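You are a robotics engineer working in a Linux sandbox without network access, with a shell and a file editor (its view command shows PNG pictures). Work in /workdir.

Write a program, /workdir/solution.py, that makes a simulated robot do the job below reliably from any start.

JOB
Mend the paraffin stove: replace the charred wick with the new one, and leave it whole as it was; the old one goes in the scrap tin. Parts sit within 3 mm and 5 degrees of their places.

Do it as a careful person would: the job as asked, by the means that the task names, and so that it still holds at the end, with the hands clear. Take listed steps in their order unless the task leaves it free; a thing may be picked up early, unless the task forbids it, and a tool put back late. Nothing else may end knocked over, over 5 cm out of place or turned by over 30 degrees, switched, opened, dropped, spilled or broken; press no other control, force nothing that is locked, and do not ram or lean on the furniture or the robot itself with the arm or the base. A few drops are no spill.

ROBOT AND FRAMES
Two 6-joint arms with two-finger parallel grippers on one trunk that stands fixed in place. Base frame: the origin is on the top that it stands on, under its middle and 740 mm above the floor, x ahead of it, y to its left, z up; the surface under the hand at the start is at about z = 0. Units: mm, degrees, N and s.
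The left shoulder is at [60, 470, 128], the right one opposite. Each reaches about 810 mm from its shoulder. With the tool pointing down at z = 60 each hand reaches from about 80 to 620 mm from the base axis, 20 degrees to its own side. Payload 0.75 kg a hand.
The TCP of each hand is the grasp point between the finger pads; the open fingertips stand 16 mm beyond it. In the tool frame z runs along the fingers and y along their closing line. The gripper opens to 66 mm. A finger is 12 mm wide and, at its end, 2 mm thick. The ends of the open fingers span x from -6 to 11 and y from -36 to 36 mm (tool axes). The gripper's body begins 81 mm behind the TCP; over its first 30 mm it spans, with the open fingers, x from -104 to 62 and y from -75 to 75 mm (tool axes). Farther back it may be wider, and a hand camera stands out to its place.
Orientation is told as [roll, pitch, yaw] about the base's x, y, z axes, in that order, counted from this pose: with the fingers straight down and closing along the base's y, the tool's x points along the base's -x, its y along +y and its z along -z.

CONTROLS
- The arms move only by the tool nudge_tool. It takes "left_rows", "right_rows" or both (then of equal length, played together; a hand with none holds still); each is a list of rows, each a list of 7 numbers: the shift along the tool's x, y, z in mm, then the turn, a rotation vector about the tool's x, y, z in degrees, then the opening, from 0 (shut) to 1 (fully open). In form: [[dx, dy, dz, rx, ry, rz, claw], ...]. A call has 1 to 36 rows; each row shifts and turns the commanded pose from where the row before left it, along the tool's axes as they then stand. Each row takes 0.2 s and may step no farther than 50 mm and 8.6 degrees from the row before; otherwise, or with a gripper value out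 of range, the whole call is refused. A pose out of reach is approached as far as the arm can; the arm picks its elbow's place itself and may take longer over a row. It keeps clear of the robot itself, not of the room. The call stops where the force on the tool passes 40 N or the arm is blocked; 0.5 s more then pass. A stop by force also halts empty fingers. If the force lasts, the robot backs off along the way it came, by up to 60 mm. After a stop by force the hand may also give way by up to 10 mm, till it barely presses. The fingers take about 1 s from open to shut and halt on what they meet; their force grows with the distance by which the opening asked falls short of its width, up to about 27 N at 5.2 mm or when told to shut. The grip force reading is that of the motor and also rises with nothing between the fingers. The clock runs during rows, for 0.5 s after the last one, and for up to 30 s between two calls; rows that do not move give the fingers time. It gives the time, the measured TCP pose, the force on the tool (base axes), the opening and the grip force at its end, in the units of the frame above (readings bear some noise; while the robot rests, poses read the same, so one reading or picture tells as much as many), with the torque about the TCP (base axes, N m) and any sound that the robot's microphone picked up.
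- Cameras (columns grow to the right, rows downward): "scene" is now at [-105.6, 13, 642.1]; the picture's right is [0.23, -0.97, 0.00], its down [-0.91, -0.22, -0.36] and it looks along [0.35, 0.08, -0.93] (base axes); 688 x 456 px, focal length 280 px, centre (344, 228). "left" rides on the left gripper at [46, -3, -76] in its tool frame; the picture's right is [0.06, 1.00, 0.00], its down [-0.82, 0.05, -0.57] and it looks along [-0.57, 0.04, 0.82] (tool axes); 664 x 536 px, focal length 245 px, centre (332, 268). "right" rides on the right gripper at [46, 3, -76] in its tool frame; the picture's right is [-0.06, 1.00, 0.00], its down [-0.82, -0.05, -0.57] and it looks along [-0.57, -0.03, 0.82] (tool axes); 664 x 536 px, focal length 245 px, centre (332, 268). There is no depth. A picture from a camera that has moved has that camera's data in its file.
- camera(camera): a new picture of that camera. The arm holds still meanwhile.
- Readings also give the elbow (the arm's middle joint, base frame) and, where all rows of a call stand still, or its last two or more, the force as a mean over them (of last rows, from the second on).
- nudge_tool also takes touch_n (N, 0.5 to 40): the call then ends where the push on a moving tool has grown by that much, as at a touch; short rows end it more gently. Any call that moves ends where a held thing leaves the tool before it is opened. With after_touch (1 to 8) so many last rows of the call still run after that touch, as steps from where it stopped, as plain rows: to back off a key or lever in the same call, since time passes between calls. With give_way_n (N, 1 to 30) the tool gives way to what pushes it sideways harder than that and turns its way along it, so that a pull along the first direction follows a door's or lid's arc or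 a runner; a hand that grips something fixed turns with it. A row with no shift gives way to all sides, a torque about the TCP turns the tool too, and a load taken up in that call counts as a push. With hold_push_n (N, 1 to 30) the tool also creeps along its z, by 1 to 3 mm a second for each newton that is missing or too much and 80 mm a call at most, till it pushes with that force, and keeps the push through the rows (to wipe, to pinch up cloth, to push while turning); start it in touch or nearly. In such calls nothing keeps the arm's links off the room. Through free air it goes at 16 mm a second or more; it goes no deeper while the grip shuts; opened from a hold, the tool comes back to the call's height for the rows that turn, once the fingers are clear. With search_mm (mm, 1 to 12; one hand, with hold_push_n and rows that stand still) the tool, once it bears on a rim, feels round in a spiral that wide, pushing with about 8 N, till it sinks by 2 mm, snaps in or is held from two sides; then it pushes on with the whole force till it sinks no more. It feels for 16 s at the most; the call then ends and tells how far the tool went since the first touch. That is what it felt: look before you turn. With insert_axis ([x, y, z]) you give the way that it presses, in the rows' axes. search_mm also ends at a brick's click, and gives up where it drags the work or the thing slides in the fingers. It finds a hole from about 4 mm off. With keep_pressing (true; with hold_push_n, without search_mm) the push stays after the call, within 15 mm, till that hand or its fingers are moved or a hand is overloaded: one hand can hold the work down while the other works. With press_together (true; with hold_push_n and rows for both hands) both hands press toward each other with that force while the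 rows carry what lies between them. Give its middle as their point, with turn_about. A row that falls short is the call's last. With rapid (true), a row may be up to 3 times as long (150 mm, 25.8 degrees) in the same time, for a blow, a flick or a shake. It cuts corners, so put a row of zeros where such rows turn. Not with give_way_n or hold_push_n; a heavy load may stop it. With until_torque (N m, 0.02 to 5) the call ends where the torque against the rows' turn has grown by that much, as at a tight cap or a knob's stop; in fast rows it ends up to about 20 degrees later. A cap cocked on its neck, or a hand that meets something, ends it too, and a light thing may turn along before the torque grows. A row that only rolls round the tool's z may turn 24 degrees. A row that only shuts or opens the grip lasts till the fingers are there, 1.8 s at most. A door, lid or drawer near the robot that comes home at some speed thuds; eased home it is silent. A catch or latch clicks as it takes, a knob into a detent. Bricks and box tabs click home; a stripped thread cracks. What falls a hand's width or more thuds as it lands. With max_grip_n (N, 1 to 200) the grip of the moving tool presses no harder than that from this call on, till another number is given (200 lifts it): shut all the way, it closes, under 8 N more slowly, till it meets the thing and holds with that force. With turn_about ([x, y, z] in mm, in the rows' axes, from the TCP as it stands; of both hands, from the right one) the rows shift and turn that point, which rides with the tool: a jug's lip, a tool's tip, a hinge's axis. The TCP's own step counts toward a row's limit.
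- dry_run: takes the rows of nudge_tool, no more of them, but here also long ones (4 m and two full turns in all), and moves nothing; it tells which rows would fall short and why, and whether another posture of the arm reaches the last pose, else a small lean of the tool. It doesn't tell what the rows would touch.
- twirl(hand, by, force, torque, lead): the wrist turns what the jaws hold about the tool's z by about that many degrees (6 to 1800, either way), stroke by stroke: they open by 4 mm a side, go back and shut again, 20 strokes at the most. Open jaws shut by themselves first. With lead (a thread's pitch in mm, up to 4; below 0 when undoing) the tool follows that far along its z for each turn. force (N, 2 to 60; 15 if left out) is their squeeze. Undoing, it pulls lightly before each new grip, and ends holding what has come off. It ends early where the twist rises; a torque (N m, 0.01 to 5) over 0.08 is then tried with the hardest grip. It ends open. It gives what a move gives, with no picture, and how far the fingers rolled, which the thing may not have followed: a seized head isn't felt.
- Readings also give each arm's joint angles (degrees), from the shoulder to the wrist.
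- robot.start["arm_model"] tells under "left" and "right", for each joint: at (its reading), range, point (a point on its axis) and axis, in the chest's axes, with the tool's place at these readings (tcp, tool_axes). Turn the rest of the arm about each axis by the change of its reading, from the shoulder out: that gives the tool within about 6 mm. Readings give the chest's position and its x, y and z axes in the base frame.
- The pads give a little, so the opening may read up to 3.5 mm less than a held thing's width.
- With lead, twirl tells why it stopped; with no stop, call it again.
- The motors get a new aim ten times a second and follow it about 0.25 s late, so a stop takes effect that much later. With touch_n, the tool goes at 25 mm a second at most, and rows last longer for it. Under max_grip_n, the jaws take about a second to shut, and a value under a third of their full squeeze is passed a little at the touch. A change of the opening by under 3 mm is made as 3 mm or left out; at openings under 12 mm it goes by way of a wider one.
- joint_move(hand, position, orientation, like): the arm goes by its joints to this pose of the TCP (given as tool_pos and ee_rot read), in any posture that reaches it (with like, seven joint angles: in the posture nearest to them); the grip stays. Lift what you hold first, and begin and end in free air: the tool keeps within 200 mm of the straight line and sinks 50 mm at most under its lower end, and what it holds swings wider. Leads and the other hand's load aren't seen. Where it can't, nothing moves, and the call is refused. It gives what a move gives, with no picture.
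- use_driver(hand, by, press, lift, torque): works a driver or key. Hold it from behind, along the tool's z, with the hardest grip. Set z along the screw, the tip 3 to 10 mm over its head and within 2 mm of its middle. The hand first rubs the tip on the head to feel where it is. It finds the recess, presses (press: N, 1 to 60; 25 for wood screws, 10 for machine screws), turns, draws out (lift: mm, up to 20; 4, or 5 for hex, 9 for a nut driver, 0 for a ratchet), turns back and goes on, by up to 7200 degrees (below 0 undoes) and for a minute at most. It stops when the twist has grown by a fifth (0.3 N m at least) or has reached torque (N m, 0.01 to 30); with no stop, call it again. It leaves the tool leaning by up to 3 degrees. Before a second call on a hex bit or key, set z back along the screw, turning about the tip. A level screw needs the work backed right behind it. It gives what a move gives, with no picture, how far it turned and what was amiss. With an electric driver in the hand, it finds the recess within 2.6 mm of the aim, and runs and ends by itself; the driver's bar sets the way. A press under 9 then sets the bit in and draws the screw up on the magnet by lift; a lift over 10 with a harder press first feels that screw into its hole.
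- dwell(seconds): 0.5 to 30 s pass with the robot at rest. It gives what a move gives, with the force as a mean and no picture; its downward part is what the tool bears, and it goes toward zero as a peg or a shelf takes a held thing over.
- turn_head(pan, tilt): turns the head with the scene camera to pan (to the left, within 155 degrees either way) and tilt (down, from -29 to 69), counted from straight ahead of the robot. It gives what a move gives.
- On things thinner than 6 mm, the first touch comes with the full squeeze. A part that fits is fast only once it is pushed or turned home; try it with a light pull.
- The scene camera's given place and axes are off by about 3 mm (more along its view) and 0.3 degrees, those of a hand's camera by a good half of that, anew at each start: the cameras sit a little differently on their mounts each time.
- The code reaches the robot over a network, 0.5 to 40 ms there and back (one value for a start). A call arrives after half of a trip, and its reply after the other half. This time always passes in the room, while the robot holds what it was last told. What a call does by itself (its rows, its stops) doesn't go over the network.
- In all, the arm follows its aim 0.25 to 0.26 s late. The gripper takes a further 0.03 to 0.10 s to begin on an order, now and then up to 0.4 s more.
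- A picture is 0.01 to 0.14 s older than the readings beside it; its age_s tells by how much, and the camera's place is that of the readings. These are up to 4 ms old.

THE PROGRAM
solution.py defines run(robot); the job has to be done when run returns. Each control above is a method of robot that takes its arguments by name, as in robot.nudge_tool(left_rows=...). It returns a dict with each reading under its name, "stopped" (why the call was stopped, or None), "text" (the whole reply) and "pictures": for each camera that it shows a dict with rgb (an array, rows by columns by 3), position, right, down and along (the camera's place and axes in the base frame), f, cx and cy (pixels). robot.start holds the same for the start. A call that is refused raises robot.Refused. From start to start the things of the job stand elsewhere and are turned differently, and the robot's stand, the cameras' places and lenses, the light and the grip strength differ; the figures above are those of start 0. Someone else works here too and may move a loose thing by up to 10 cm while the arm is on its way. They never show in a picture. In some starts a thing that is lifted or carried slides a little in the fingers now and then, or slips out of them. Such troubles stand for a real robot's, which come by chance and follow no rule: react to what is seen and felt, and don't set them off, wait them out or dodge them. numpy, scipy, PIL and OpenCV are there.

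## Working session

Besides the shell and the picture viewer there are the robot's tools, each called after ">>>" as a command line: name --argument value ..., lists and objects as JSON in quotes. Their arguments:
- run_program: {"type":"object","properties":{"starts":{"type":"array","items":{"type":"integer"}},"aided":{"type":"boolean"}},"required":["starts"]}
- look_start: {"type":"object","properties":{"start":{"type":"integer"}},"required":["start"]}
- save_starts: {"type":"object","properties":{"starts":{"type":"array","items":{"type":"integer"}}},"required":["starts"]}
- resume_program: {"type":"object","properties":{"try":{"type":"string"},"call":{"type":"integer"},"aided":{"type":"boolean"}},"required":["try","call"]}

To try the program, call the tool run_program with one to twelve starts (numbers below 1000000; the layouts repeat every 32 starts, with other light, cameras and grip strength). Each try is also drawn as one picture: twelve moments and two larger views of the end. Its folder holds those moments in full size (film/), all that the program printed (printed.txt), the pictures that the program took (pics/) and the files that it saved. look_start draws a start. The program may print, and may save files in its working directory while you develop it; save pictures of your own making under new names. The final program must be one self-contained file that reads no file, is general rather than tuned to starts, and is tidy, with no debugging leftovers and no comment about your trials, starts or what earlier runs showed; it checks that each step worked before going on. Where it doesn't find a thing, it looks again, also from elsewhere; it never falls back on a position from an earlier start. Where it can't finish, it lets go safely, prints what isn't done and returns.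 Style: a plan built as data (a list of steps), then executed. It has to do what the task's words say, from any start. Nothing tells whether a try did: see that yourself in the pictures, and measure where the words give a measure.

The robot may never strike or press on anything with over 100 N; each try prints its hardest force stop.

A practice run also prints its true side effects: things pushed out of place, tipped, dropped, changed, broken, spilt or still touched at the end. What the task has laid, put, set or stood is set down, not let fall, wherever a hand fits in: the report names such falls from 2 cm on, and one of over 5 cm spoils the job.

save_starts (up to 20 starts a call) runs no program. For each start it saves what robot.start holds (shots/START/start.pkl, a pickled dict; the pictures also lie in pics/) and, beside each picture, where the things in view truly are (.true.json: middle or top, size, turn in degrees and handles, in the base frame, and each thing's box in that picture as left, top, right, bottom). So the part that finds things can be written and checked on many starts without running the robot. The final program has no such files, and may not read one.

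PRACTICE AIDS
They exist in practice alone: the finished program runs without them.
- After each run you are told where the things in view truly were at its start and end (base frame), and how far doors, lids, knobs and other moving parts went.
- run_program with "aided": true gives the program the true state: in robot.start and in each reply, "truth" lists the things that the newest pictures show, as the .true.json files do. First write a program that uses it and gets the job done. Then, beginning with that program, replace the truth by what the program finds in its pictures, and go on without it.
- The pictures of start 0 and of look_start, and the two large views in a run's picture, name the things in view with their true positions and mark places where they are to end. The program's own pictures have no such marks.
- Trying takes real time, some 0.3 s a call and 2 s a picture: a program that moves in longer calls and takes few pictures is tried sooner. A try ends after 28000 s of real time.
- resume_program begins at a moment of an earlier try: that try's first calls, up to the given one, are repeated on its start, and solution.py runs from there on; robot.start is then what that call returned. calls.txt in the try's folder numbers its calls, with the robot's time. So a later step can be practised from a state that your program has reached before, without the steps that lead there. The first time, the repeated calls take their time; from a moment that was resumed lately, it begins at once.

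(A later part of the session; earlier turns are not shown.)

```bash
cd /workdir && cat src/e_table.py
```

```text
# ---------------------------------------------------------------- the table and what stands on it

WORK_MIDDLE, WORK_REACH = np.array([260.0, 0.0, 0.0]), np.array([340.0, 560.0])
HEAD_POSES = ((0, 62), (22, 56), (-22, 56), (0, 69))
MOVED_BY = 115.0  # how far from its place a thing is looked for first
SURE = 0.57  # the merit of a match that clutter doesn't feign


def standing(mm, degrees=3.0):
    """How loosely a thing that stands on a level top is known."""
    return spread((0, 0, degrees), (mm, mm, 0))


class Table:
    """Where things are, as the head's camera sees them, and where there is room between them."""

    def __init__(self, rig, hands):
        self.rig, self.hands = rig, hands
        self.stove, self.tin, self.leaflet = Thing("stove", TANK), Thing("scrap tin", TIN), Thing("leaflet", LEAFLET)
        self.parts = {name: Thing(name, fit.shape) for name, fit in PARTS.items()}
        self.head = None
        self.spots = WORK_MIDDLE + flat_grid(WORK_REACH + 100, 10)
        self.bare = np.zeros(len(self.spots), bool)

    def things(self):
        """Everything whose place is known and that no hand holds."""
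        held = [hand.held for hand in self.hands]
        return [t for t in (self.stove, self.leaflet, self.tin, *self.parts.values()) if not t.lost and t not in held]

    def near(self, place):
        return [t for t in self.things() if np.linalg.norm((t.place - place)[:2]) < 130 + min(t.shape.radius, 100)]

    def group(self, thing):
        """The thing that stands on the table, and all that it bears."""
        base = thing.base or thing
        return [base] + [t for t in self.things() if t.base is base]

    def seat(self, part):
        return raised(self.stove.pose, PARTS[part.name].seat)

    def top(self, base, without):
        """How high a group of things stands, one of them apart."""
        return max(t.place[2] + t.shape.height for t in self.group(base) if t is not without) if base else 0.0

    def shift(self, base, foot):
        motion = foot @ inverse(base.pose)
        for thing in self.group(base):
            thing.pose = motion @ thing.pose

    # -- seeing

    def look(self, head=HEAD_POSES[0]):
        if head != self.head:
            self.rig.call("turn_head", pan=head[0], tilt=head[1])
            self.head = head
        picture = self.rig.picture("scene")
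        view, camera = View(picture), camera_pose(picture)
        balls = np.vstack([hand.bulk() for hand in self.hands])
        view.mask_balls(carry(inverse(camera), balls[:, :3]), balls[:, 3] + 6)
        return view, camera

    def sweep(self, view, camera, group, middle, reach, yaws=None, least=0.5, fallen=False):
        """The best pose within reach in which a group of things shows, where nothing else stands."""
        base = group[0]
        others = [t for t in self.things() if t is not base and t.base is not base]
        screens = [(t.shape, inverse(camera) @ t.pose) for t in others]
        if yaws is None:
            yaws = np.arange(0, 180 if base is self.tin else 90, 7.5) if any(t.shape.lines for t in group) else [0]
        postures, found = [(np.eye(4), yaws)], []
        if fallen and base.name in TOPPLED:
            postures.append((base.shape.tipped(TOPPLED[base.name].lies), range(0, 360, 15)))
        for posture, turns in postures:
            items = [(t.shape, posture if t is base else inverse(base.pose) @ t.pose) for t in group]
            for match, foot in view.sweep(items, camera, middle, reach, turns, 2 + int(base.shape.radius / 60), screens):
                within = np.all(np.abs(foot[:2, 3] - middle[:2]) < reach + 15)
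                vacant = all(t.shape.distance(carry(inverse(t.pose), foot[:3, 3:].T + 5 * UP))[0] > 12 for t in others)
                if match.merit > least and match.telling and within and vacant:
                    found.append((match.merit, foot @ posture))
        return max(found, key=lambda pair: pair[0])[1] if found else None

    def find_stove(self, view, camera):
        """Finds the whole stove: its place by the tank and the drum, then its turn by the pan support."""
        self.stove.pose, fitted = np.eye(4), [part for part in self.parts.values() if part.name != "new wick"]
        for part in fitted:
            part.base, part.pose = self.stove, self.seat(part)
        outside = [self.stove, self.parts["drum"], self.parts["pan support"]]
        foot = self.sweep(view, camera, outside[:2], WORK_MIDDLE, WORK_REACH)
        if foot is not None:
            foot = self.sweep(view, camera, outside, foot[:3, 3], 1)
        if foot is not None:
            for thing in (self.stove, *fitted):
                thing.lost = False
            self.shift(self.stove, upright(foot[:3, 3], wrapped(heading(foot), 90)))

    def find_all(self):
        """Finds the whole stove, the things round it, and where the table is bare; gives what is missing."""
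        loose = [self.leaflet, self.tin, self.parts["new wick"]]
        for head in HEAD_POSES:
            view, camera = self.look(head)
            self.note_bare(view, camera)
            if self.stove.lost:
                self.find_stove(view, camera)
            for thing in loose:
                if thing.lost and not self.stove.lost:
                    yaws = np.arange(-90, 91, 4) if thing is self.leaflet else None
                    thing.pose = self.sweep(view, camera, [thing], WORK_MIDDLE, WORK_REACH, yaws)
                    thing.lost = thing.pose is None
            if not any(thing.lost for thing in loose):
                break
        return [thing for thing in (self.stove, *loose) if thing.lost]

    def note_bare(self, view, camera):
        """Notes the spots that show the colour which most of the table has."""
        points = carry(inverse(camera), self.spots)
        shown, colours = view.shows(points), np.log(view.image[view.cells(points)] + 4)
        tints = np.c_[np.diff(colours, axis=1), colours.mean(1) / 8]
        near = shown & np.all(np.abs(self.spots - WORK_MIDDLE)[:, :2] < 0.7 * WORK_REACH, axis=1)
        self.bare |= shown & (np.linalg.norm(tints - np.median(tints[near], axis=0), axis=1) < 0.14)

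    def showing(self, view, camera, things):
        """The match of some things where they are thought to be."""
        by_foot = into_camera(camera, things[0].place)
        items, others = ([(t.shape, inverse(camera) @ t.pose) for t in some]
                         for some in (things, [t for t in self.near(things[0].place) if t not in things]))
        return view.match(items, by_foot @ spread((0.3, 0.3, 2), 3.5) @ by_foot.T, others)

    def search(self, part, view, camera, all_over):
        """Looks for a lost part where it was, round about there, and then all over the table."""
        there = self.showing(view, camera, [part])
        part.lost = not (part.base and there.merit > SURE and there.telling)
        for middle, reach in [(part.place, MOVED_BY), (WORK_MIDDLE, WORK_REACH + 100)][:1 + all_over]:
            found = self.sweep(view, camera, [part], middle, reach, least=SURE, fallen=True) if part.lost else None
            if found is not None:
                part.pose, part.base, part.lost = found, None, False
        return not part.lost

    def refresh(self):
        """Follows things that have been moved, as far as they are in sight; tells whether any were."""
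        view, camera = self.look()
        moved = False
        for base in [t for t in self.things() if t.base is None and not t.toppled]:
            outside = [base] + sorted(self.group(base)[1:], key=lambda t: -t.shape.radius)[:2]
            there = self.showing(view, camera, outside)
            if there.merit < SURE:
                turns = range(-15, 16, 5) if any(t.shape.lines for t in outside) else (0,)
                least = max(SURE if there.telling else SURE + 0.05, there.merit + 0.15)
                foot = self.sweep(view, camera, outside, base.place, MOVED_BY, np.add(heading(base.pose), turns), least)
                if foot is not None and np.linalg.norm(foot[:3, 3] - base.place) > 8:
                    print(f"the {base.name} has been moved")
                    self.shift(base, foot)
                    moved = True
        return moved

    # -- room

    def clearance(self, hand, tools, gap, load=None, ignore=(), slack=0.0):
        """For each tool pose, the room round the arm and a (shape, hold) load; None if one is out of reach."""
        joints = np.array([joints_for(hand.side, T) for T in tools])
        if min(map(ease, joints)) < slack:
            return None
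        upper, balls = map(np.array, zip(*(arm_balls(hand.side, q, gap) for q in joints)))
        if load:
            bulk = load[0].bulk()
            balls = np.concatenate([balls, [moved_balls(T @ load[1], bulk) for T in tools]], axis=1)
        flat = balls.reshape(-1, 4)
        fixed = np.vstack([TRUNK_BALLS, *(other.bulk() for other in self.hands if other is not hand)])
        gaps = [(cdist(flat[:, :3], fixed[:, :3]) - fixed[:, 3]).min(1),
                flat[:, 2] + np.where(flat[:, 3] < 20, 25, -8),  # loads and fingertips may come down to the table
                np.concatenate([(cdist(b[:, :3], u[:8, :3]) - u[:8, 3]).min(1) for b, u in zip(balls, upper)])]
        gaps += [t.shape.distance(carry(inverse(t.pose), flat[:, :3])) for t in self.things() if t not in ignore]
        return (np.min(gaps, axis=0) - flat[:, 3]).reshape(len(tools), -1).min(1)

    def route(self, hand, goal):
        """Tool poses along a short and roomy way to the goal."""
        start, best, most = hand.pose(), None, 5.0
        slack = min(0.0, ease(joints_for(hand.side, start)) - 2)
        ways = [(corners, by_joints) for corners in sorted(self.ways(start, goal), key=way_length)
                for by_joints in (False, True)]
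        for corners, by_joints in ways:
            tools = [T for A, B in zip(corners, corners[1:])
                     for T in (swing(hand.side, A, B) if by_joints else steps(A, B, 20.0))]
            room = self.clearance(hand, tools, hand.read("finger_gap"), hand.burden(), slack=slack)
            if room is None or np.abs(np.diff([joints_for(hand.side, T) for T in [start, *tools]], axis=0)).max() > 30:
                continue
            if hand.held and max(tilt(T @ hand.hold) for T in tools) > max(tilt(hand.load()), tilt(goal @ hand.hold)) + 8:
                continue
            from_ends = cdist([T[:3, 3] for T in tools], [start[:3, 3], goal[:3, 3]]).min(1)
            room = (room + np.maximum(22 - 0.25 * from_ends, 0)).min()
            if room > most + 2:
                best, most = tools, room
            if most > 32:
                break
        if best is None:
            raise Trouble(f"the {hand.side} hand has no free way")
        return best

    @staticmethod
    def ways(start, goal):
        yield [start, goal]
        low, high = sorted([start[2, 3], goal[2, 3]])
        for top in high + np.array([0, 30, 70, 120]):
            up, over = raised(start, top - start[2, 3]), raised(goal, top - goal[2, 3])
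            yield from ([start, up, goal], [start, over, goal], [start, up, over, goal])
        chance = np.random.default_rng(0)
        for _ in range(200):
            corners = [between(start, goal, share) for share in np.sort(chance.uniform(-0.1, 1.1, 2)).clip(0, 1)]
            for T in corners:
                T[:3, 3] = *(T[:2, 3] + chance.normal(0, 55, 2)), chance.uniform(low, high + 90)
            yield [start, *corners, goal]

    def parking(self, part, busy, side):
        """Bare spots and their costs, the best first: roomy, handy for one arm, clear of the busy balls."""
        rows = len(np.unique(self.spots[:, 1]))
        bare = cv2.medianBlur(self.bare.reshape(rows, -1).astype(np.uint8), 3)
        room = 10 * cv2.distanceTransform(bare, cv2.DIST_L2, 5).ravel() + 10
        for thing in self.things():
            if thing is not part:
                room = np.minimum(room, thing.shape.distance(carry(inverse(thing.pose), self.spots + 10 * UP)))
        low = np.vstack([TRUNK_BALLS, busy])
        low = low[low[:, 2] - low[:, 3] < part.shape.height + 25]
        room = np.minimum(room, (cdist(self.spots[:, :2], low[:, :2]) - low[:, 3]).min(1) + 10) - part.shape.radius
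        stretch = np.abs(np.linalg.norm((self.spots - shoulder(side))[:, :2], axis=1) - 440)
        cost = (np.maximum(65 - room, 0) / 15 + np.maximum(stretch - 70, 0) / 50
                + np.linalg.norm(self.spots - self.stove.place, axis=1) / 250)
        cost[(room < 18) | (stretch > 200)] = np.inf
        while cost.min() < np.inf:
            spot = self.spots[cost.argmin()]
            yield cost.min(), spot
            cost[np.linalg.norm(self.spots - spot, axis=1) < 35] = np.inf


def swing(side, A, B):
    """Poses on the way from A to B on which the joints turn evenly, without A."""
    first, last = joints_for(side, A), joints_for(side, B)
    count = 1 + int(np.abs(last - first).max() / 3)
    return [forward(side, q) for q in np.linspace(first, last, count + 1)[1:-1]] + [B]


def way_length(corners):
    return np.linalg.norm(np.diff([T[:3, 3] for T in corners], axis=0), axis=1).sum()
```

```bash
cd /workdir && sed -n 1,400p src/f_job.py
```

```text
# ---------------------------------------------------------------- the job

@dataclass(frozen=True)
class Step:
    part: str
    target: str  # "table", "scrap tin" or "stove"
    side: str  # the hand that is tried first


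def make_plan():
    stripped = [("pan support", "right"), ("drum", "left"), ("flame spreader", "right"),
                ("outer flame tube", "right"), ("inner flame tube", "right"), ("collar", "right")]
    return [*(Step(part, "table", side) for part, side in stripped),
            Step("charred wick", "scrap tin", "right"),
            Step("new wick", "stove", "left"),
            *(Step(part, "stove", side) for part, side in reversed(stripped))]


@dataclass
class Move:
    """One way to carry a part to a place."""
    cost: float
    hand: Hand
    grip: np.ndarray  # the tool's pose in the part's frame
    base: Thing  # the stove, the tin, or None for the table
    spot: np.ndarray  # the part's pose on that base

    @property
    def goal(self):
        return self.base.pose @ self.spot if self.base else self.spot


TRIES = 10
HOVER = 14.0  # the room under a part that is carried over something
TIN_FLOOR = 4.0
HOME = np.array([250.0, 420.0, 350.0])
EXACT = np.zeros((6, 6))
LYING = spread((2, 2, 10), (6, 6, 1))  # how loosely a part that has fallen over is known


def misfit(T, goal):
    """How far a part is from a pose: sideways, upward, and in tilt."""
    off = inverse(goal) @ T
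    return math.hypot(*off[:2, 3]), off[2, 3], tilt(off)


class Job:
    def __init__(self, robot):
        self.rig = Rig(robot)
        self.hands = {side: Hand(self.rig, side, robot.start["pictures"][side]) for side in SIDES}
        self.table = Table(self.rig, list(self.hands.values()))
        self.mishaps = []  # tool poses at which something went wrong

    def other(self, hand):
        return next(other for other in self.hands.values() if other is not hand)

    def holder(self, part):
        return next((hand for hand in self.hands.values() if hand.held is part), None)

    # -- the steps

    def prepare(self):
        """Finds everything, and lets each hand learn its own errors from a safe distance."""
        for hand in self.hands.values():
            hand.calibrate(self.rig.robot.start["pictures"][hand.side])
        if self.table.find_all():
            for hand in self.hands.values():
                self.rest(hand)
            missing = [thing.name for thing in self.table.find_all() if thing is not self.table.leaflet]
            if missing:
                raise Trouble("can't find the " + " or the ".join(missing))
        for hand in sorted(self.hands.values(), key=lambda hand: hand.side):
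            self.rest(self.other(hand))
            for back, height, lean in ((220, 340, 35), (130, 310, 22)):
                self.travel(hand, self.lookout(hand, self.table.stove.place, back, height, lean))
                self.sight(hand, self.table.stove, tries=2)

    def perform(self, step):
        part, troubles = self.table.parts[step.part], 0
        for _ in range(TRIES):
            try:
                if troubles:
                    self.recover(part, thorough=troubles > 1)
                self.table.refresh()
                if part.lost:
                    self.search(part)
                if not self.done(step):
                    move = self.choose(part, step)
                    if not move.hand.held:
                        self.take(move.hand, part, move.grip)
                    (self.fit if move.base is self.table.stove else self.set_down)(move.hand, part, move)
                if self.done(step):
                    return
            except Trouble as trouble:
                print(f"{part.name}: {trouble}")
                self.mishaps += [hand.pose() for hand in self.hands.values()]
                troubles += 1
        raise Trouble(f"the {part.name} doesn't get to the {step.target}")

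    def done(self, step):
        part = self.table.parts[step.part]
        if part.lost or self.holder(part) or (part.base.name if part.base else "table") != step.target:
            return False
        if step.target == "stove":
            return self.seated(part)
        return step.target == "scrap tin" or tilt(part.pose) < 10

    def seated(self, part):
        sideways, height, slant = misfit(part.pose, self.table.seat(part))
        return sideways < 2.3 and abs(height) < 2 and slant < 3

    def recover(self, part, thorough):
        """Backs off after any trouble."""
        for hand in self.hands.values():
            if self.resting(hand) and not hand.held:
                continue
            hand.relax()
            hand.run([], rest=4)
            if hand.held and not hand.grips(hand.held):
                self.follow_fall(hand)
            if not hand.held:
                hand.set_gap(max(part.fit.opening, hand.read("finger_gap")))
            self.get_clear(hand)
        for hand in self.hands.values():
            if thorough or not hand.held:
                self.rest(hand)

    def follow_fall(self, hand):
        """Notes that a part has slipped out of the fingers, and looks for it under them."""
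        part = hand.held
        print(f"the {part.name} has slipped out")
        part.pose, part.lost, hand.held = hand.load(), True, None
        hand.set_gap(part.fit.opening)
        self.find_fallen(hand, part, hand.look())

    def find_fallen(self, hand, part, view):
        """Looks for a lost part on whatever lies under the place where it last was."""
        stove, tin, last = self.table.stove, self.table.tin, part.pose
        below = last[:3, 3] * [1, 1, 0]
        landings = [(None, below, standing(8, 10))]
        if np.linalg.norm(below - tin.place) < 40:
            landings = [(tin, below + TIN_FLOOR * UP, standing(8, 10))]
        if np.linalg.norm(below - stove.place) < 25:
            landings = [(stove, stove.place + height * UP, spread(5, (3, 3, 8)))
                        for height in (part.fit.seat, part.fit.mouth, self.table.top(stove, part))]
        for base, foot, looseness in landings:
            part.base, part.pose = base, upright(foot, heading(last))
            if hand.find(view, [part], self.table.near(foot), looseness, least=0.55):
                part.lost = False
                return True
        part.base, part.pose = landings[0][0], upright(landings[0][1], heading(last))
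        return False

    def search(self, part):
        """Looks for a lost part with the head, and then with each hand from above."""
        table = self.table
        if any(table.search(part, *table.look(head), all_over=True) for head in HEAD_POSES):
            return
        for hand in self.hands.values():
            post = self.lookout(hand, part.place * [1, 1, 0], 110, 290, 15)
            room = table.clearance(hand, [post], FULL_GAP)
            if room is not None and room[0] > 15:
                self.travel(hand, post)
                view = hand.look()
                found = (self.find_fallen(hand, part, view)
                         or table.search(part, view, hand.pose() @ hand.mount, all_over=False))
                self.rest(hand)
                if found:
                    return
        raise Trouble("it is nowhere to be seen")

    def finish(self):
        """Puts down whatever is still held, and takes the hands away."""
        for hand in self.hands.values():
            for action in (self.park_load, self.shed_load, self.rest):
                try:
                    action(hand)
                except Trouble as trouble:
                    print(f"while leaving off: {trouble}")

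    def park_load(self, hand):
        if hand.held:
            self.recover(hand.held, thorough=False)
        if hand.held:
            self.perform(Step(hand.held.name, "table", hand.side))

    def shed_load(self, hand):
        """Lowers a part till something bears it, wherever that is, and lets go."""
        if hand.held:
            hand.slide(hand.hold[:3, 3], -15, step=5)
            self.let_go(hand, None)

    # -- choosing

    def choose(self, part, step):
        """The best way to bring the part to its target, or else to a spot from which that can be done."""
        stove, tin, holder = self.table.stove, self.table.tin, self.holder(part)
        hands = [holder] if holder else sorted(self.hands.values(), key=lambda hand: hand.side != step.side)
        if step.target != "table" and not part.toppled:
            base, height = (stove, part.fit.seat) if step.target == "stove" else (tin, TIN_FLOOR)
            for hand in hands:
                self.rest(self.other(hand))
                move = self.best_move(hand, part, base, pose(height * UP))
                if move:
                    return move
        for slant in sorted({part.fit.released, part.fit.lies}):
            for hand in hands:
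                self.rest(self.other(hand))
                best = None
                for cost, spot in self.table.parking(part, self.working_room(), step.side):
                    if best and cost + (5 if part.toppled else 0.5) > best.cost:
                        break
                    best = self.best_move(hand, part, None, pose(spot), slant, cost, best)
                if best:
                    return best
        raise Trouble("no hand can get at it")

    def best_move(self, hand, part, base, spot, slant=0.0, cost=0.0, best=None):
        """The handiest grip for both ends of a move; on the stove, a part is given its old turn if it can be."""
        fit = part.fit
        goal = base.pose @ spot if base else spot
        turns, tipped = {a: upright((0, 0, 0), a) for a in range(0, 360, 15)}, part.shape.tipped(slant)
        square = [a for a in turns if a % 90 == 0 or not fit.finned]
        keeps_turn = base is self.table.stove and part.name != "new wick"
        for grip_cost, grip in [(0, inverse(hand.hold))] if hand.held else fit.grips():
            if best and cost + grip_cost >= best.cost:
                break
            takes = {0: 0} if hand.held else {a: self.awkwardness(hand, part, part.base, part.pose, turns[a] @ grip)
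                                              for a in ([0] if part.toppled else square)}
            if min(takes.values()) == math.inf:
                continue
            puts = {b: self.awkwardness(hand, part, base, goal @ turns[b] @ tipped, grip)
                    for b in (square if base else turns)}
            total, a, b = min((cost + grip_cost + takes[a] + puts[b] + 3 * (keeps_turn and a != b), a, b)
                              for a in takes for b in puts)
            if total < (best.cost if best else math.inf):
                best = Move(total, hand, turns[a] @ grip, base, spot @ turns[(b - a) % 360] @ tipped)
        return best

    def awkwardness(self, hand, part, base, place, grip):
        """What it costs to hold a part by this grip, from its place up to where it is clear of its base."""
        lift = max(self.table.top(base, part) + HOVER - place[2, 3], 45)
        tools = [raised(place, height) @ grip for height in (0, lift / 2, lift + 5)]
        joints = [joints_for(hand.side, T) for T in tools]
        spare = min(map(ease, joints))
        if spare < 3 or np.abs(joints[0][[3, 5]]).max() > (165 if part.toppled else 140):
            return math.inf
        ignore = [part, *(self.table.group(base) if base else ())]
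        room = self.table.clearance(hand, tools, part.fit.opening, ignore=ignore).min()
        if room < 6:
            return math.inf
        mishaps = sum(apart(T, tools[1], 200) < 70 for T in self.mishaps)
        return np.abs(joints[0][[3, 5]]).sum() / 70 + max(30 - room, 0) / 5 + max(15 - spare, 0) / 4 + mishaps

    def working_room(self):
        """The bulk of the arms at their lowest work, which parked parts must leave free."""
        table, balls = self.table, []
        wick = table.parts["new wick"]
        for side, thing, height in (("left", table.stove, 110), ("right", table.stove, 110),
                                    ("right", table.tin, 40), ("left", wick, 40)):
            if thing.base is None:
                tool = pose(thing.place + height * UP, tool_axes(bearing(side, thing.place), 30))
                balls += arm_balls(side, joints_for(side, tool), FULL_GAP)
        return np.vstack(balls)

    # -- getting about

    def travel(self, hand, goal):
        if apart(hand.pose(), goal, 60) > 3:
            hand.follow(self.table.route(hand, goal))

    @staticmethod
    def resting(hand):
        return np.linalg.norm(hand.pose()[:3, 3] - HOME * [1, SIDES[hand.side], 1]) < 30

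    def rest(self, hand):
        """Takes a hand out of the other's way, and out of the head camera's."""
        if not self.resting(hand):
            place, lean = HOME * [1, SIDES[hand.side], 1], 180 - tilt(hand.pose()) if hand.held else 25
            self.travel(hand, pose(place, tool_axes(bearing(hand.side, place), lean)))

    def get_clear(self, hand, lift=0):
        """Lifts the fingers, or what they hold, straight up till they are clear of everything."""
        start = hand.pose()
        while lift < 200:
            room = self.table.clearance(hand, [raised(start, lift)], hand.read("finger_gap"), hand.burden())
            if room is None or room[0] >= HOVER - 2:
                break
            lift += 3
        for _ in range(3):
            if hand.slide(PAD, carry(start, PAD)[2] + lift):
                return
            hand.shake()
        raise Trouble(f"the {hand.side} hand doesn't come free")

    @staticmethod
    def lookout(hand, place, back, height, lean, aside=0):
        azimuth = bearing(hand.side, place) + aside
        return pose(place + turn("z", azimuth) @ [-back, 0, height], tool_axes(azimuth, lean))

    # -- seeing

    def sight(self, hand, thing, view=None, looseness=EXACT, tries=1):
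        """Finds the group that a thing belongs to, in the hand's camera."""
        for attempt in range(tries):
            others = self.table.near(thing.place) + [h.held for h in self.hands.values() if h.held]
            if hand.find(view or hand.look(), self.table.group(thing), others, looseness):
                return
            if attempt + 1 < tries:
                self.table.refresh()
        raise Trouble(f"the {hand.side} hand doesn't see the {thing.name}")

    def sight_part(self, hand, part, looseness):
        """Finds a part that is to be taken, with what it sits on."""
        view, others = hand.look(), self.table.near(part.place)
        if part.base:
            self.sight(hand, part, view, looseness)
        found = part.base or hand.find(view, self.table.group(part), others, looseness)
        if not (found and hand.sees(view, part, others)):
            part.lost = True
            raise Trouble("it isn't in its place")
        if part.toppled:
            flipped = part.pose @ pose(part.shape.height * UP, turn("x", 180))
            if hand.showing(view, part, flipped, others) > hand.showing(view, part, part.pose, others) + 0.03:
                part.pose = flipped
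                raise Trouble("it lies the other way round")

    def sight_load(self, hand, base):
        """Finds the part in the fingers, and the stove or tin under it."""
        part, view = hand.held, hand.look()
        others = self.table.near(hand.load()[:3, 3])
        if not (hand.find_load(view, others, spread(1.5, 1.5), 0.55) or hand.find_load(view, others, spread(6, 6))):
            raise Trouble("it can't be made out in the fingers")
        if base is self.table.tin:
            self.sight(hand, base, view, standing(4))
        elif base and not part.fit.pinched:
            self.sight(hand, base, view)
        elif base:
            watcher, part.pose = self.other(hand), hand.load()
            view = watcher.look()
            self.sight(watcher, base, view)
            if not watcher.find(view, [part], others, spread(1.5, 4), pivot=part.fit.pads * UP):
                raise Trouble("the other hand doesn't see it")
            hand.learn_load(part.pose)

    def post_watcher(self, hand):
        """Sets a hand where its camera sees the foot of what the other one fits."""
        posts = [self.lookout(hand, self.table.stove.place, back, height, 48, aside)
                 for aside in (0, 15, -15, 30, -30) for back in (140, 120) for height in (170, 200)]
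        rooms = [self.table.clearance(hand, [post], FULL_GAP, slack=5) for post in posts]
        hand.set_gap(FULL_GAP)
        self.travel(hand, posts[np.argmax([-99 if room is None else min(room[0], 30) for room in rooms])])
        self.sight(hand, self.table.stove)

    # -- handling

    def take(self, hand, part, grip):
        fit = part.fit
        looseness = EXACT if part.base is self.table.stove else LYING if part.toppled else standing(4)
        over = carry(part.pose, part.shape.bulk()[:, :3])[:, 2].max() - carry(part.pose @ grip, PAD)[2] + 20
        hand.claw = fit.opening / FULL_GAP
        self.travel(hand, raised(part.pose @ grip, over + 15))
        self.sight_part(hand, part, looseness)
        hand.settle(hand.above(part.pose @ grip, PAD, over - 4), PAD, 1.0)
        self.sight_part(hand, part, looseness / 9)
        if not hand.creep(PAD, carry(part.pose @ grip, PAD), step=10):
            raise Trouble("the fingers are held up on their way down")
        self.sight(hand, part, looseness=looseness / 9)
        hand.trim(PAD, carry(part.pose @ grip, PAD), 0.7)
        hand.set_gap(0, max_grip_n=fit.force)
        if not hand.grips(part):
            raise Trouble("the fingers have missed it")
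        hand.held, hand.hold, part.base = part, inverse(hand.pose()) @ part.pose, None
        self.lift(hand)

    def lift(self, hand):
        """Lifts a part clear; if it drags another one along, both go back onto the stove."""
        part, height = hand.held, carry(hand.pose(), PAD)[2]
        inside = [t for t in self.table.near(part.place) if t.name == part.fit.drags
                  and np.linalg.norm(t.place - part.place) < 10]
        self.get_clear(hand, 50 if part.toppled else 20)
        self.sight_load(hand, None)
        self.get_clear(hand)
        if not all(hand.sees(hand.look(), t, [part, *self.table.near(t.place)]) for t in inside):
            for _ in range(2):
                hand.slide(PAD, height + 1, step=6)
                hand.shake()
            self.let_go(hand, self.table.stove)
            self.inspect(hand, part)
            raise Trouble(f"the {part.fit.drags} comes along with it")

    def let_go(self, hand, base):
        part, opening = hand.held, hand.held.fit.opening
        hand.relax()
        part.pose, part.base, hand.held = hand.load(), base, None
        hand.set_gap(opening)
        self.get_clear(hand)
```

```bash
cd /workdir && sed -n '401,$p' src/f_job.py; cat dev/x5.py; cat dev/x0.py; cat dev/hooks.py
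```

```text
    def set_down(self, hand, part, move):
        """Stands the part on the table or in the tin."""
        self.travel(hand, raised(move.goal, self.table.top(move.base, part) + 30) @ inverse(hand.hold))
        self.sight_load(hand, move.base)
        if not move.base and self.table.refresh():
            raise Trouble("its spot has to be chosen anew")
        foot = hand.hold[:3, 3]
        hand.settle(hand.above(move.goal @ inverse(hand.hold), foot, 16), foot, 2.0)
        if hand.creep(foot, move.goal[:3, 3] + 2 * UP, step=4):
            hand.slide(foot, -15, step=2.5, patience=3.5)
        if not -12 < hand.load()[2, 3] - move.goal[2, 3] < 7:
            raise Trouble("it doesn't come to rest where it should")
        self.let_go(hand, move.base)
        if not part.toppled:
            part.pose = upright([*part.place[:2], TIN_FLOOR if move.base else 0], heading(part.pose))
        if not hand.find(hand.look(), [part], self.table.near(part.place), LYING if part.toppled else standing(3)):
            part.lost = True
            raise Trouble("it isn't where it was set down")

    def fit(self, hand, part, move):
        """Lowers the part onto its seat on the stove."""
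        fit, stove = part.fit, self.table.stove

        def at(height):
            return raised(move.goal, height - fit.seat) @ inverse(hand.hold)

        top = self.table.top(stove, part)
        self.travel(hand, at(top + HOVER + 6))
        if fit.pinched:
            self.post_watcher(self.other(hand))
        self.sight_load(hand, stove)
        if top > fit.mouth + 20:
            hand.settle(at(top + HOVER - 4), hand.hold[:3, 3], 1.5)
            hand.glide(at(fit.mouth + 22))
            self.sight_load(hand, stove)
        for _ in range(4):
            if self.line_up(hand, move, at(fit.mouth - 2)) and self.push_home(hand, move):
                break
            hand.relax()
            hand.slide(hand.hold[:3, 3], fit.mouth + 7)
            self.sight_load(hand, stove)
        else:
            raise Trouble("it doesn't go onto its seat")
        self.let_go(hand, stove)
        self.inspect(hand, part)

    def line_up(self, hand, move, entered):
        """Brings the part upright and just over the mouth of its seat; False if it doesn't come to rest there."""
        foot = hand.hold[:3, 3]
        hand.settle(hand.above(entered, foot, 7), foot)
        for _ in range(4):
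            self.sight_load(hand, move.base)
            sideways, _, slant = misfit(hand.load(), move.goal)
            if sideways < 0.6:
                return slant < 3
            hand.trim(hand.hold[:3, 3], move.goal[:3, 3] + (hand.held.fit.mouth + 5 - hand.held.fit.seat) * UP)
        return sideways < 1.2 and slant < 3

    def push_home(self, hand, move):
        """Through the mouth, and down onto the middle of the seat; False if it isn't then seen to sit there."""
        fit, foot, seat = hand.held.fit, hand.hold[:3, 3], move.goal[:3, 3]
        if not hand.creep(foot, seat + max(fit.mouth - 8 - fit.seat, 3) * UP, step=3):
            return False
        for _ in range(3):
            if hand.load()[2, 3] < fit.seat + 6 or hand.slide(foot, fit.seat + 5):
                break
            hand.shake()
        else:
            return False
        self.sight_load(hand, move.base)
        for _ in range(3):
            if misfit(hand.load(), move.goal)[0] > 0.9:
                hand.trim(hand.hold[:3, 3], seat + 3 * UP, tolerance=0.6, tries=3)
            hand.creep(hand.hold[:3, 3], seat, step=2)
            self.sight_load(hand, move.base)
            sideways, height, _ = misfit(hand.load(), move.goal)
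            if sideways < 1.3 and height < 2:
                return True
        return sideways < 2 and height < 2.5

    def inspect(self, hand, part):
        """Measures how a part sits on the stove, now that it is let go."""
        view, seat = hand.look(), upright(self.table.seat(part)[:3, 3], heading(part.pose))
        rest = [t for t in self.table.group(part) if t is not part]
        part.pose = seat
        hand.find(view, rest, [part], EXACT)
        if not hand.find(view, [part], rest, spread(2, 2)):
            raise Trouble("it isn't seen on its seat")
        if self.seated(part):
            part.pose = upright([*(seat[:2, 3] + part.place[:2]) / 2, seat[2, 3]], heading(part.pose))


def run(robot):
    job, plan = Job(robot), make_plan()
    try:
        job.prepare()
        while plan:
            job.perform(plan[0])
            print(f"{plan[0].part}: at the {plan.pop(0).target}")
    except Trouble as trouble:
        print(f"stopped: {trouble}")
        print("not done: " + "; ".join(f"{step.part} to the {step.target}" for step in plan))
    job.finish()

# ---- experiment: tip parts over on purpose and let the program right them
CYCLES = {'flame spreader': 3, 'outer flame tube': 2, 'inner flame tube': 2, 'collar': 2, 'new wick': 2}
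def _topple(job, name, side, rng):
    part = job.table.parts[name]; step = Step(name, 'table', side)
    job.table.refresh()
    move = job.choose(part, step); hand = move.hand; job.take(hand, part, move.grip)
    spots = [s for _, s in zip(range(5), (s for c, s in job.table.parking(part, job.working_room(), side)))]
    for k in range(3000):
        ang = 112 if name == 'flame spreader' else 80
        G = raised(upright(spots[rng.integers(len(spots))], rng.uniform(0, 360)) @ part.shape.tipped(ang) @ upright((0, 0, 0), rng.uniform(0, 360)), rng.uniform(10, 25 + k / 30)) @ inverse(hand.hold)
        room = job.table.clearance(hand, [G, raised(G, 50)], 66, hand.burden(), slack=8)
        if room is None or room.min() < 15: continue
        try: job.travel(hand, raised(G, 50)); hand.glide(G); break
        except Trouble as t: print('harness', t)
    hand.set_gap(66); hand.run([], rest=8); hand.glide(raised(G, 50))
    print('harness: dropped', name, hand.load()[:3, 3].round())
    job.recover(part, False)
    job.perform(step)
    print('harness: stands', name, part.place.round(), 'true', _T.get({'collar': 'wick collar'}.get(name, name)))
def run(robot):
    job, plan = Job(robot), make_plan()
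    rng = np.random.default_rng(int(abs(robot.start['left_tool_pos'][0]) * 10))
    try:
        job.prepare()
        for step in plan[:6] + [Step('new wick', 'table', 'left')]:
            job.perform(step)
            for _ in range(CYCLES.get(step.part, 0)):
                try: _topple(job, step.part, step.side, rng)
                except Trouble as t:
                    print('harness: FAILED', t); job.finish(); break
    except Trouble as trouble:
        print(f"stopped: {trouble}")
    job.finish()


# ======== development hooks (never part of the final program)
import pickle as _pk, time as _tm
np.set_printoptions(precision=2, suppress=True, linewidth=220)
DBG = dict(n=0, log=[], tag='', depth=0, calls=[])
_F, _print = [], print
def _dbg(*a):
    if not _F: _F.append(open('debug.txt', 'w'))
    _print(*a, file=_F[0], flush=True)
def print(*a):
    _dbg('##', DBG['n'], *a)
    if ': at the' not in str(a[0]): _print(DBG['n'], *a)
_call, _pic, _match = Rig.call, Rig.picture, View.match
def _c(self, name, **k):
    DBG['n'] += 1; r = _call(self, name, **k)
    DBG['calls'].append(dict(n=DBG['n'], name=name, args=k, held=[h.held and h.held.name for h in HANDS], slack=None, r={a: b for a, b in r.items() if a not in ('pictures', 'text', 'truth')}))
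    if r.get('stopped'): print('   !! call', DBG['n'], 'stopped:', r['stopped'])
    for line in r['text'].split('\n'):
        if not line.startswith(('time:', 'left', 'right', 'chest', 'head pan')) and line.strip() and not line.startswith(('truth', 'stopped')): print('   !! call', DBG['n'], line[:300])
    return r
def _p(self, cam):
    DBG['n'] += 1; r = self.robot.camera(camera=cam); DBG['pic'] = (DBG['n'], cam); _truth(r.get('truth')); return r['pictures'][cam]
_T = {}
def _truth(ts):
    if isinstance(ts, dict): ts = ts.get('things')
    for t in ts or ():
        p = t.get('centre') or t.get('top') or (0, 0, 0); v = (*[round(x) for x in p], round(t.get('yaw') or 0), round(t.get('tilt') or 0))
        if _T.get(t['name']) != v: _dbg('        T', t['name'], v)
        _T[t['name']] = v
def _names(): return {id(v): k for k, v in globals().items() if isinstance(v, Shape)}
def _m(self, items, cov, others=(), **k):
    f = _match(self, items, cov, others, **k); nm = _names()
    enc = lambda its: [(nm.get(id(s)), T) for s, T in its]
    DBG['log'].append(dict(pic=DBG.get('pic'), items=enc(items), others=enc(others), cov=cov, X=f.motion, score=f.score, free=np.packbits(self.free), sum=float(self.image.sum())))
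    x = untwist(f.motion); c = items[0][1][:3, 3]
    _dbg(f"        m{len(DBG['log'])-1} {DBG.get('pic')} {'+'.join(str(nm.get(id(s)))[:3] for s, _ in items)} sc {f.score:.2f} seen {f.seen:.2f} sur {f.surprise:.1f} rot {np.degrees(np.linalg.norm(x[:3])):.1f} d {carry(f.motion, c) - c}")
    return f
Rig.call, Rig.picture, View.match = _c, _p, _m
def _state(h):
    s = f"pad {carry(h.pose(), PAD).round(1)} lag {(h.pose()[:3, 3] - h.pose_at(h.aim)[:3, 3]).round(1)} F {np.round(h.read('contact_force'))} gap {h.read('finger_gap')}"
    if h.held:
        L = h.load(); s += f" load {L[:3, 3].round(1)} tilt {(L[:2, 2] * 57.3).round(1)} yaw {heading(L):.0f}"
    return s
def _trace(cls, name, hand=lambda s, a: s):
    f = getattr(cls, name)
    def g(self, *a, **k):
        n = DBG['n']; r = f(self, *a, **k)
        if DBG['n'] > n: _dbg(f"   {n}-{DBG['n']} {hand(self, a).side[0]} {name} {r if isinstance(r, (bool, np.bool_)) else ''} {_state(hand(self, a))}")
        return r
    setattr(cls, name, g)
for _n in ('settle', 'creep', 'slide', 'shake', 'relax', 'set_gap'): _trace(Hand, _n)
for _n in ('travel', 'sight_load', 'line_up', 'push_home', 'inspect'): _trace(Job, _n, lambda s, a: a[0])
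_ch = Job.choose
def _choose(s, part, step):
    m = _ch(s, part, step)
    def az(T): return round(wrapped(heading(T @ pose(rotation=FINGERS_DOWN)) - bearing(m.hand.side, T[:3, 3])))
    _dbg(f"== {DBG['n']} {part.name}->{step.target} {m.hand.side} cost {m.cost:.1f} lean {180-tilt(m.grip):.0f} az {az(part.pose@m.grip)} {az(m.goal@m.grip)} from {part.place.round()} goal {m.goal[:3,3].round(1)} yaw {heading(m.goal):.0f}")
    return m
Job.choose = _choose
HANDS = []
_hi = Hand.__init__
def _init(s, *a):
    _hi(s, *a); HANDS.append(s)
Hand.__init__ = _init
_run = run
def run(robot):
    DBG['calls'].append(dict(n=0, name='start', args={}, held=[None, None], slack=None, r={a: b for a, b in robot.start.items() if a not in ('pictures', 'text', 'truth')}))
    try: _run(robot)
    finally: _pk.dump(DBG['calls'], open('calls.pkl', 'wb')); _pk.dump(DBG['log'], open('log.pkl', 'wb')); _dbg('cpu', _tm.process_time())
```

```bash
cd /workdir && ls runs | tail -5; ls runs/031*/ | head -30; ls runs/031*/pics | wc -l; cat runs/031*/printed.txt | head -60; cat dev/ov.py; cat dev/fin.py
```

```text
030_start38214
030_start39239
030_start40264
030_start41289
031_start4
calls.pkl
calls.txt
debug.txt
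film
film.png
log.pkl
pics
printed.txt
solution.py
438
155    !! call 155 heard: thud
157 harness: dropped flame spreader [ 377. -265.  195.]
159 the flame spreader has slipped out
165 harness: stands flame spreader [ 407. -380.    0.] true (411, -377, 17, 155, 0)
168 harness: FAILED it isn't in its place
238 harness: dropped outer flame tube [ 436. -199.   98.]
240 the outer flame tube has slipped out
251 outer flame tube: it lies the other way round
258 outer flame tube: it lies the other way round
265 outer flame tube: it lies the other way round
308 harness: stands outer flame tube [ 411. -229.   -0.] true (410, -225, 43, -56, 0)
329 harness: dropped outer flame tube [ 368. -222.  104.]
331 the outer flame tube has slipped out
339 outer flame tube: it lies the other way round
346 outer flame tube: it lies the other way round
353 outer flame tube: it lies the other way round
397 harness: stands outer flame tube [ 411. -230.   -0.] true (409, -226, 43, 27, 0)
462 harness: dropped inner flame tube [ 493. -231.   95.]
464 the inner flame tube has slipped out
508 harness: stands inner flame tube [ 520. -260.    0.] true (520, -255, 40, -171, 0)
533 harness: dropped inner flame tube [ 424. -313.  101.]
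535 the inner flame tube has slipped out
582 harness: stands inner flame tube [229. -88.   0.] true (227, -87, 40, -30, 0)
645 harness: dropped collar [ 477. -384.  104.]
647 the collar has slipped out
656 collar: it isn't in its place
664 collar: it isn't in its place
672 collar: it isn't in its place
680 collar: it isn't in its place
725 harness: stands collar [ 421. -359.    0.] true (421, -356, 28, -75, 0)
748 harness: dropped collar [ 486. -317.  104.]
750 the collar has slipped out
803 harness: stands collar [ 529. -270.   -0.] true (529, -265, 28, 37, 0)
826 harness: dropped new wick [ 22. 236. 112.]
828 the new wick has slipped out
836 new wick: it lies the other way round
879 harness: stands new wick [-21. 119.   0.] true (-22, 119, 26, 9, 0)
903 harness: dropped new wick [285. 640.  98.]
905 the new wick has slipped out
949 harness: stands new wick [-22. 120.   0.] true (-23, 119, 26, 51, 0)
"""usage: ov.py run cols k m1 m2 ... : overlays of logged matches (cyan prior, red result)"""
from R import *
log=loadlog(sys.argv[1]); ims=[]; k=float(sys.argv[3])
for a in sys.argv[4:]:
    full=a.endswith('f'); e=log[int(a.rstrip('f'))]; v=view(e)
    im=overlay(v,items(e),items(e,'others',False),k=int(max(k,1)),box=(0,0,*v.free.shape[::-1]) if full else None,its2=items(e,moved=False),label=f"m{a} {v.name} {e['score']:.2f}")
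    ims.append(im)
tile(ims,int(sys.argv[2]))
"""last true pose of each part in aided runs (relative to the new wick's axis), and any tilt events"""
import re,sys,glob
for d in sorted(glob.glob(f'/workdir/runs/{sys.argv[1]}*'),key=lambda x:int(x.split('start')[1])):
    T={};first={};odd=[];n=0;seat={}
    for l in open(d+'/debug.txt'):
        m=re.match(r'\s+T (.*) \((.*)\)',l)
        if m:
            v=eval(m[2]); T[m[1]]=v; first.setdefault(m[1],v)
            if v[4]>5: odd.append((n,m[1],v[2],v[4]))
        m=re.match(r'\s+(\d+)-(\d+) ',l)
        if m: n=int(m[2])
        m=re.match(r'## \d+ (.*): at the stove',l)
        if m:
            k={'collar':'wick collar','drum':'stove drum'}.get(m[1],m[1]); s=T['paraffin stove']; v=T[k]
            seat[k]=f"{m[1][:5]} {v[0]-s[0]},{v[1]-s[1]-9},{v[2]} y{v[3]-first[k][3]} t{v[4]}"
    print(d.split('/')[-1],'|'.join(seat.values()),'stove',T['paraffin stove'][3],odd[:6])
```

```bash
cd /workdir && grep -n "other way\|isn't in its\|harness\|T outer\|T wick collar" runs/031*/debug.txt | head -120
```

```text
78:        T wick collar (170, 100, 100, -90, 0)
79:        T outer flame tube (170, 100, 145, -90, 0)
157:## 157 harness: dropped flame spreader [ 377. -265.  195.]
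172:## 165 harness: stands flame spreader [ 407. -380.    0.] true (411, -377, 17, 155, 0)
184:## 168 harness: FAILED it isn't in its place
204:        T outer flame tube (174, 100, 253, -90, 0)
209:        T outer flame tube (449, -234, 67, -134, 1)
223:        T outer flame tube (453, -235, 43, -135, 0)
243:        T outer flame tube (454, -236, 63, -135, 0)
248:## 238 harness: dropped outer flame tube [ 436. -199.   98.]
252:        T outer flame tube (471, -250, 30, 20, 90)
274:## 251 outer flame tube: it lies the other way round
290:## 258 outer flame tube: it lies the other way round
306:## 265 outer flame tube: it lies the other way round
331:        T outer flame tube (471, -249, 82, 21, 90)
335:        T outer flame tube (410, -225, 80, -55, 1)
350:        T outer flame tube (410, -225, 43, -56, 0)
352:## 308 harness: stands outer flame tube [ 411. -229.   -0.] true (410, -225, 43, -56, 0)
371:        T outer flame tube (411, -226, 64, -56, 0)
376:## 329 harness: dropped outer flame tube [ 368. -222.  104.]
380:        T outer flame tube (401, -291, 30, -156, 90)
397:## 339 outer flame tube: it lies the other way round
413:## 346 outer flame tube: it lies the other way round
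429:## 353 outer flame tube: it lies the other way round
454:        T outer flame tube (401, -291, 79, -156, 90)
458:        T outer flame tube (410, -228, 71, 27, 1)
461:        T outer flame tube (411, -228, 72, 27, 1)
474:        T outer flame tube (409, -226, 43, 27, 0)
476:## 397 harness: stands outer flame tube [ 411. -230.   -0.] true (409, -226, 43, 27, 0)
540:## 462 harness: dropped inner flame tube [ 493. -231.   95.]
593:## 508 harness: stands inner flame tube [ 520. -260.    0.] true (520, -255, 40, -171, 0)
618:## 533 harness: dropped inner flame tube [ 424. -313.  101.]
671:## 582 harness: stands inner flame tube [229. -88.   0.] true (227, -87, 40, -30, 0)
691:        T wick collar (172, 99, 165, -90, 0)
695:        T wick collar (172, 100, 168, -90, 0)
698:        T wick collar (541, -322, 46, -134, 1)
701:        T wick collar (541, -323, 46, -134, 1)
715:        T wick collar (542, -326, 28, -135, 0)
737:        T wick collar (542, -324, 48, -135, 0)
742:## 645 harness: dropped collar [ 477. -384.  104.]
746:        T wick collar (416, -416, 29, -100, 90)
763:## 656 collar: it isn't in its place
780:## 664 collar: it isn't in its place
797:## 672 collar: it isn't in its place
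814:## 680 collar: it isn't in its place
842:        T wick collar (417, -416, 80, -101, 90)
846:        T wick collar (421, -358, 57, -75, 1)
849:        T wick collar (421, -358, 57, -75, 0)
864:        T wick collar (421, -356, 28, -75, 0)
866:## 725 harness: stands collar [ 421. -359.    0.] true (421, -356, 28, -75, 0)
887:        T wick collar (422, -357, 49, -75, 0)
892:## 748 harness: dropped collar [ 486. -317.  104.]
896:        T wick collar (449, -340, 30, 141, 90)
931:        T wick collar (450, -340, 80, 141, 90)
935:        T wick collar (531, -265, 56, 37, 0)
952:        T wick collar (529, -265, 28, 37, 0)
954:## 803 harness: stands collar [ 529. -270.   -0.] true (529, -265, 28, 37, 0)
990:## 826 harness: dropped new wick [ 22. 236. 112.]
1013:## 836 new wick: it lies the other way round
1063:## 879 harness: stands new wick [-21. 119.   0.] true (-22, 119, 26, 9, 0)
1089:## 903 harness: dropped new wick [285. 640.  98.]
1144:## 949 harness: stands new wick [-22. 120.   0.] true (-23, 119, 26, 51, 0)
```

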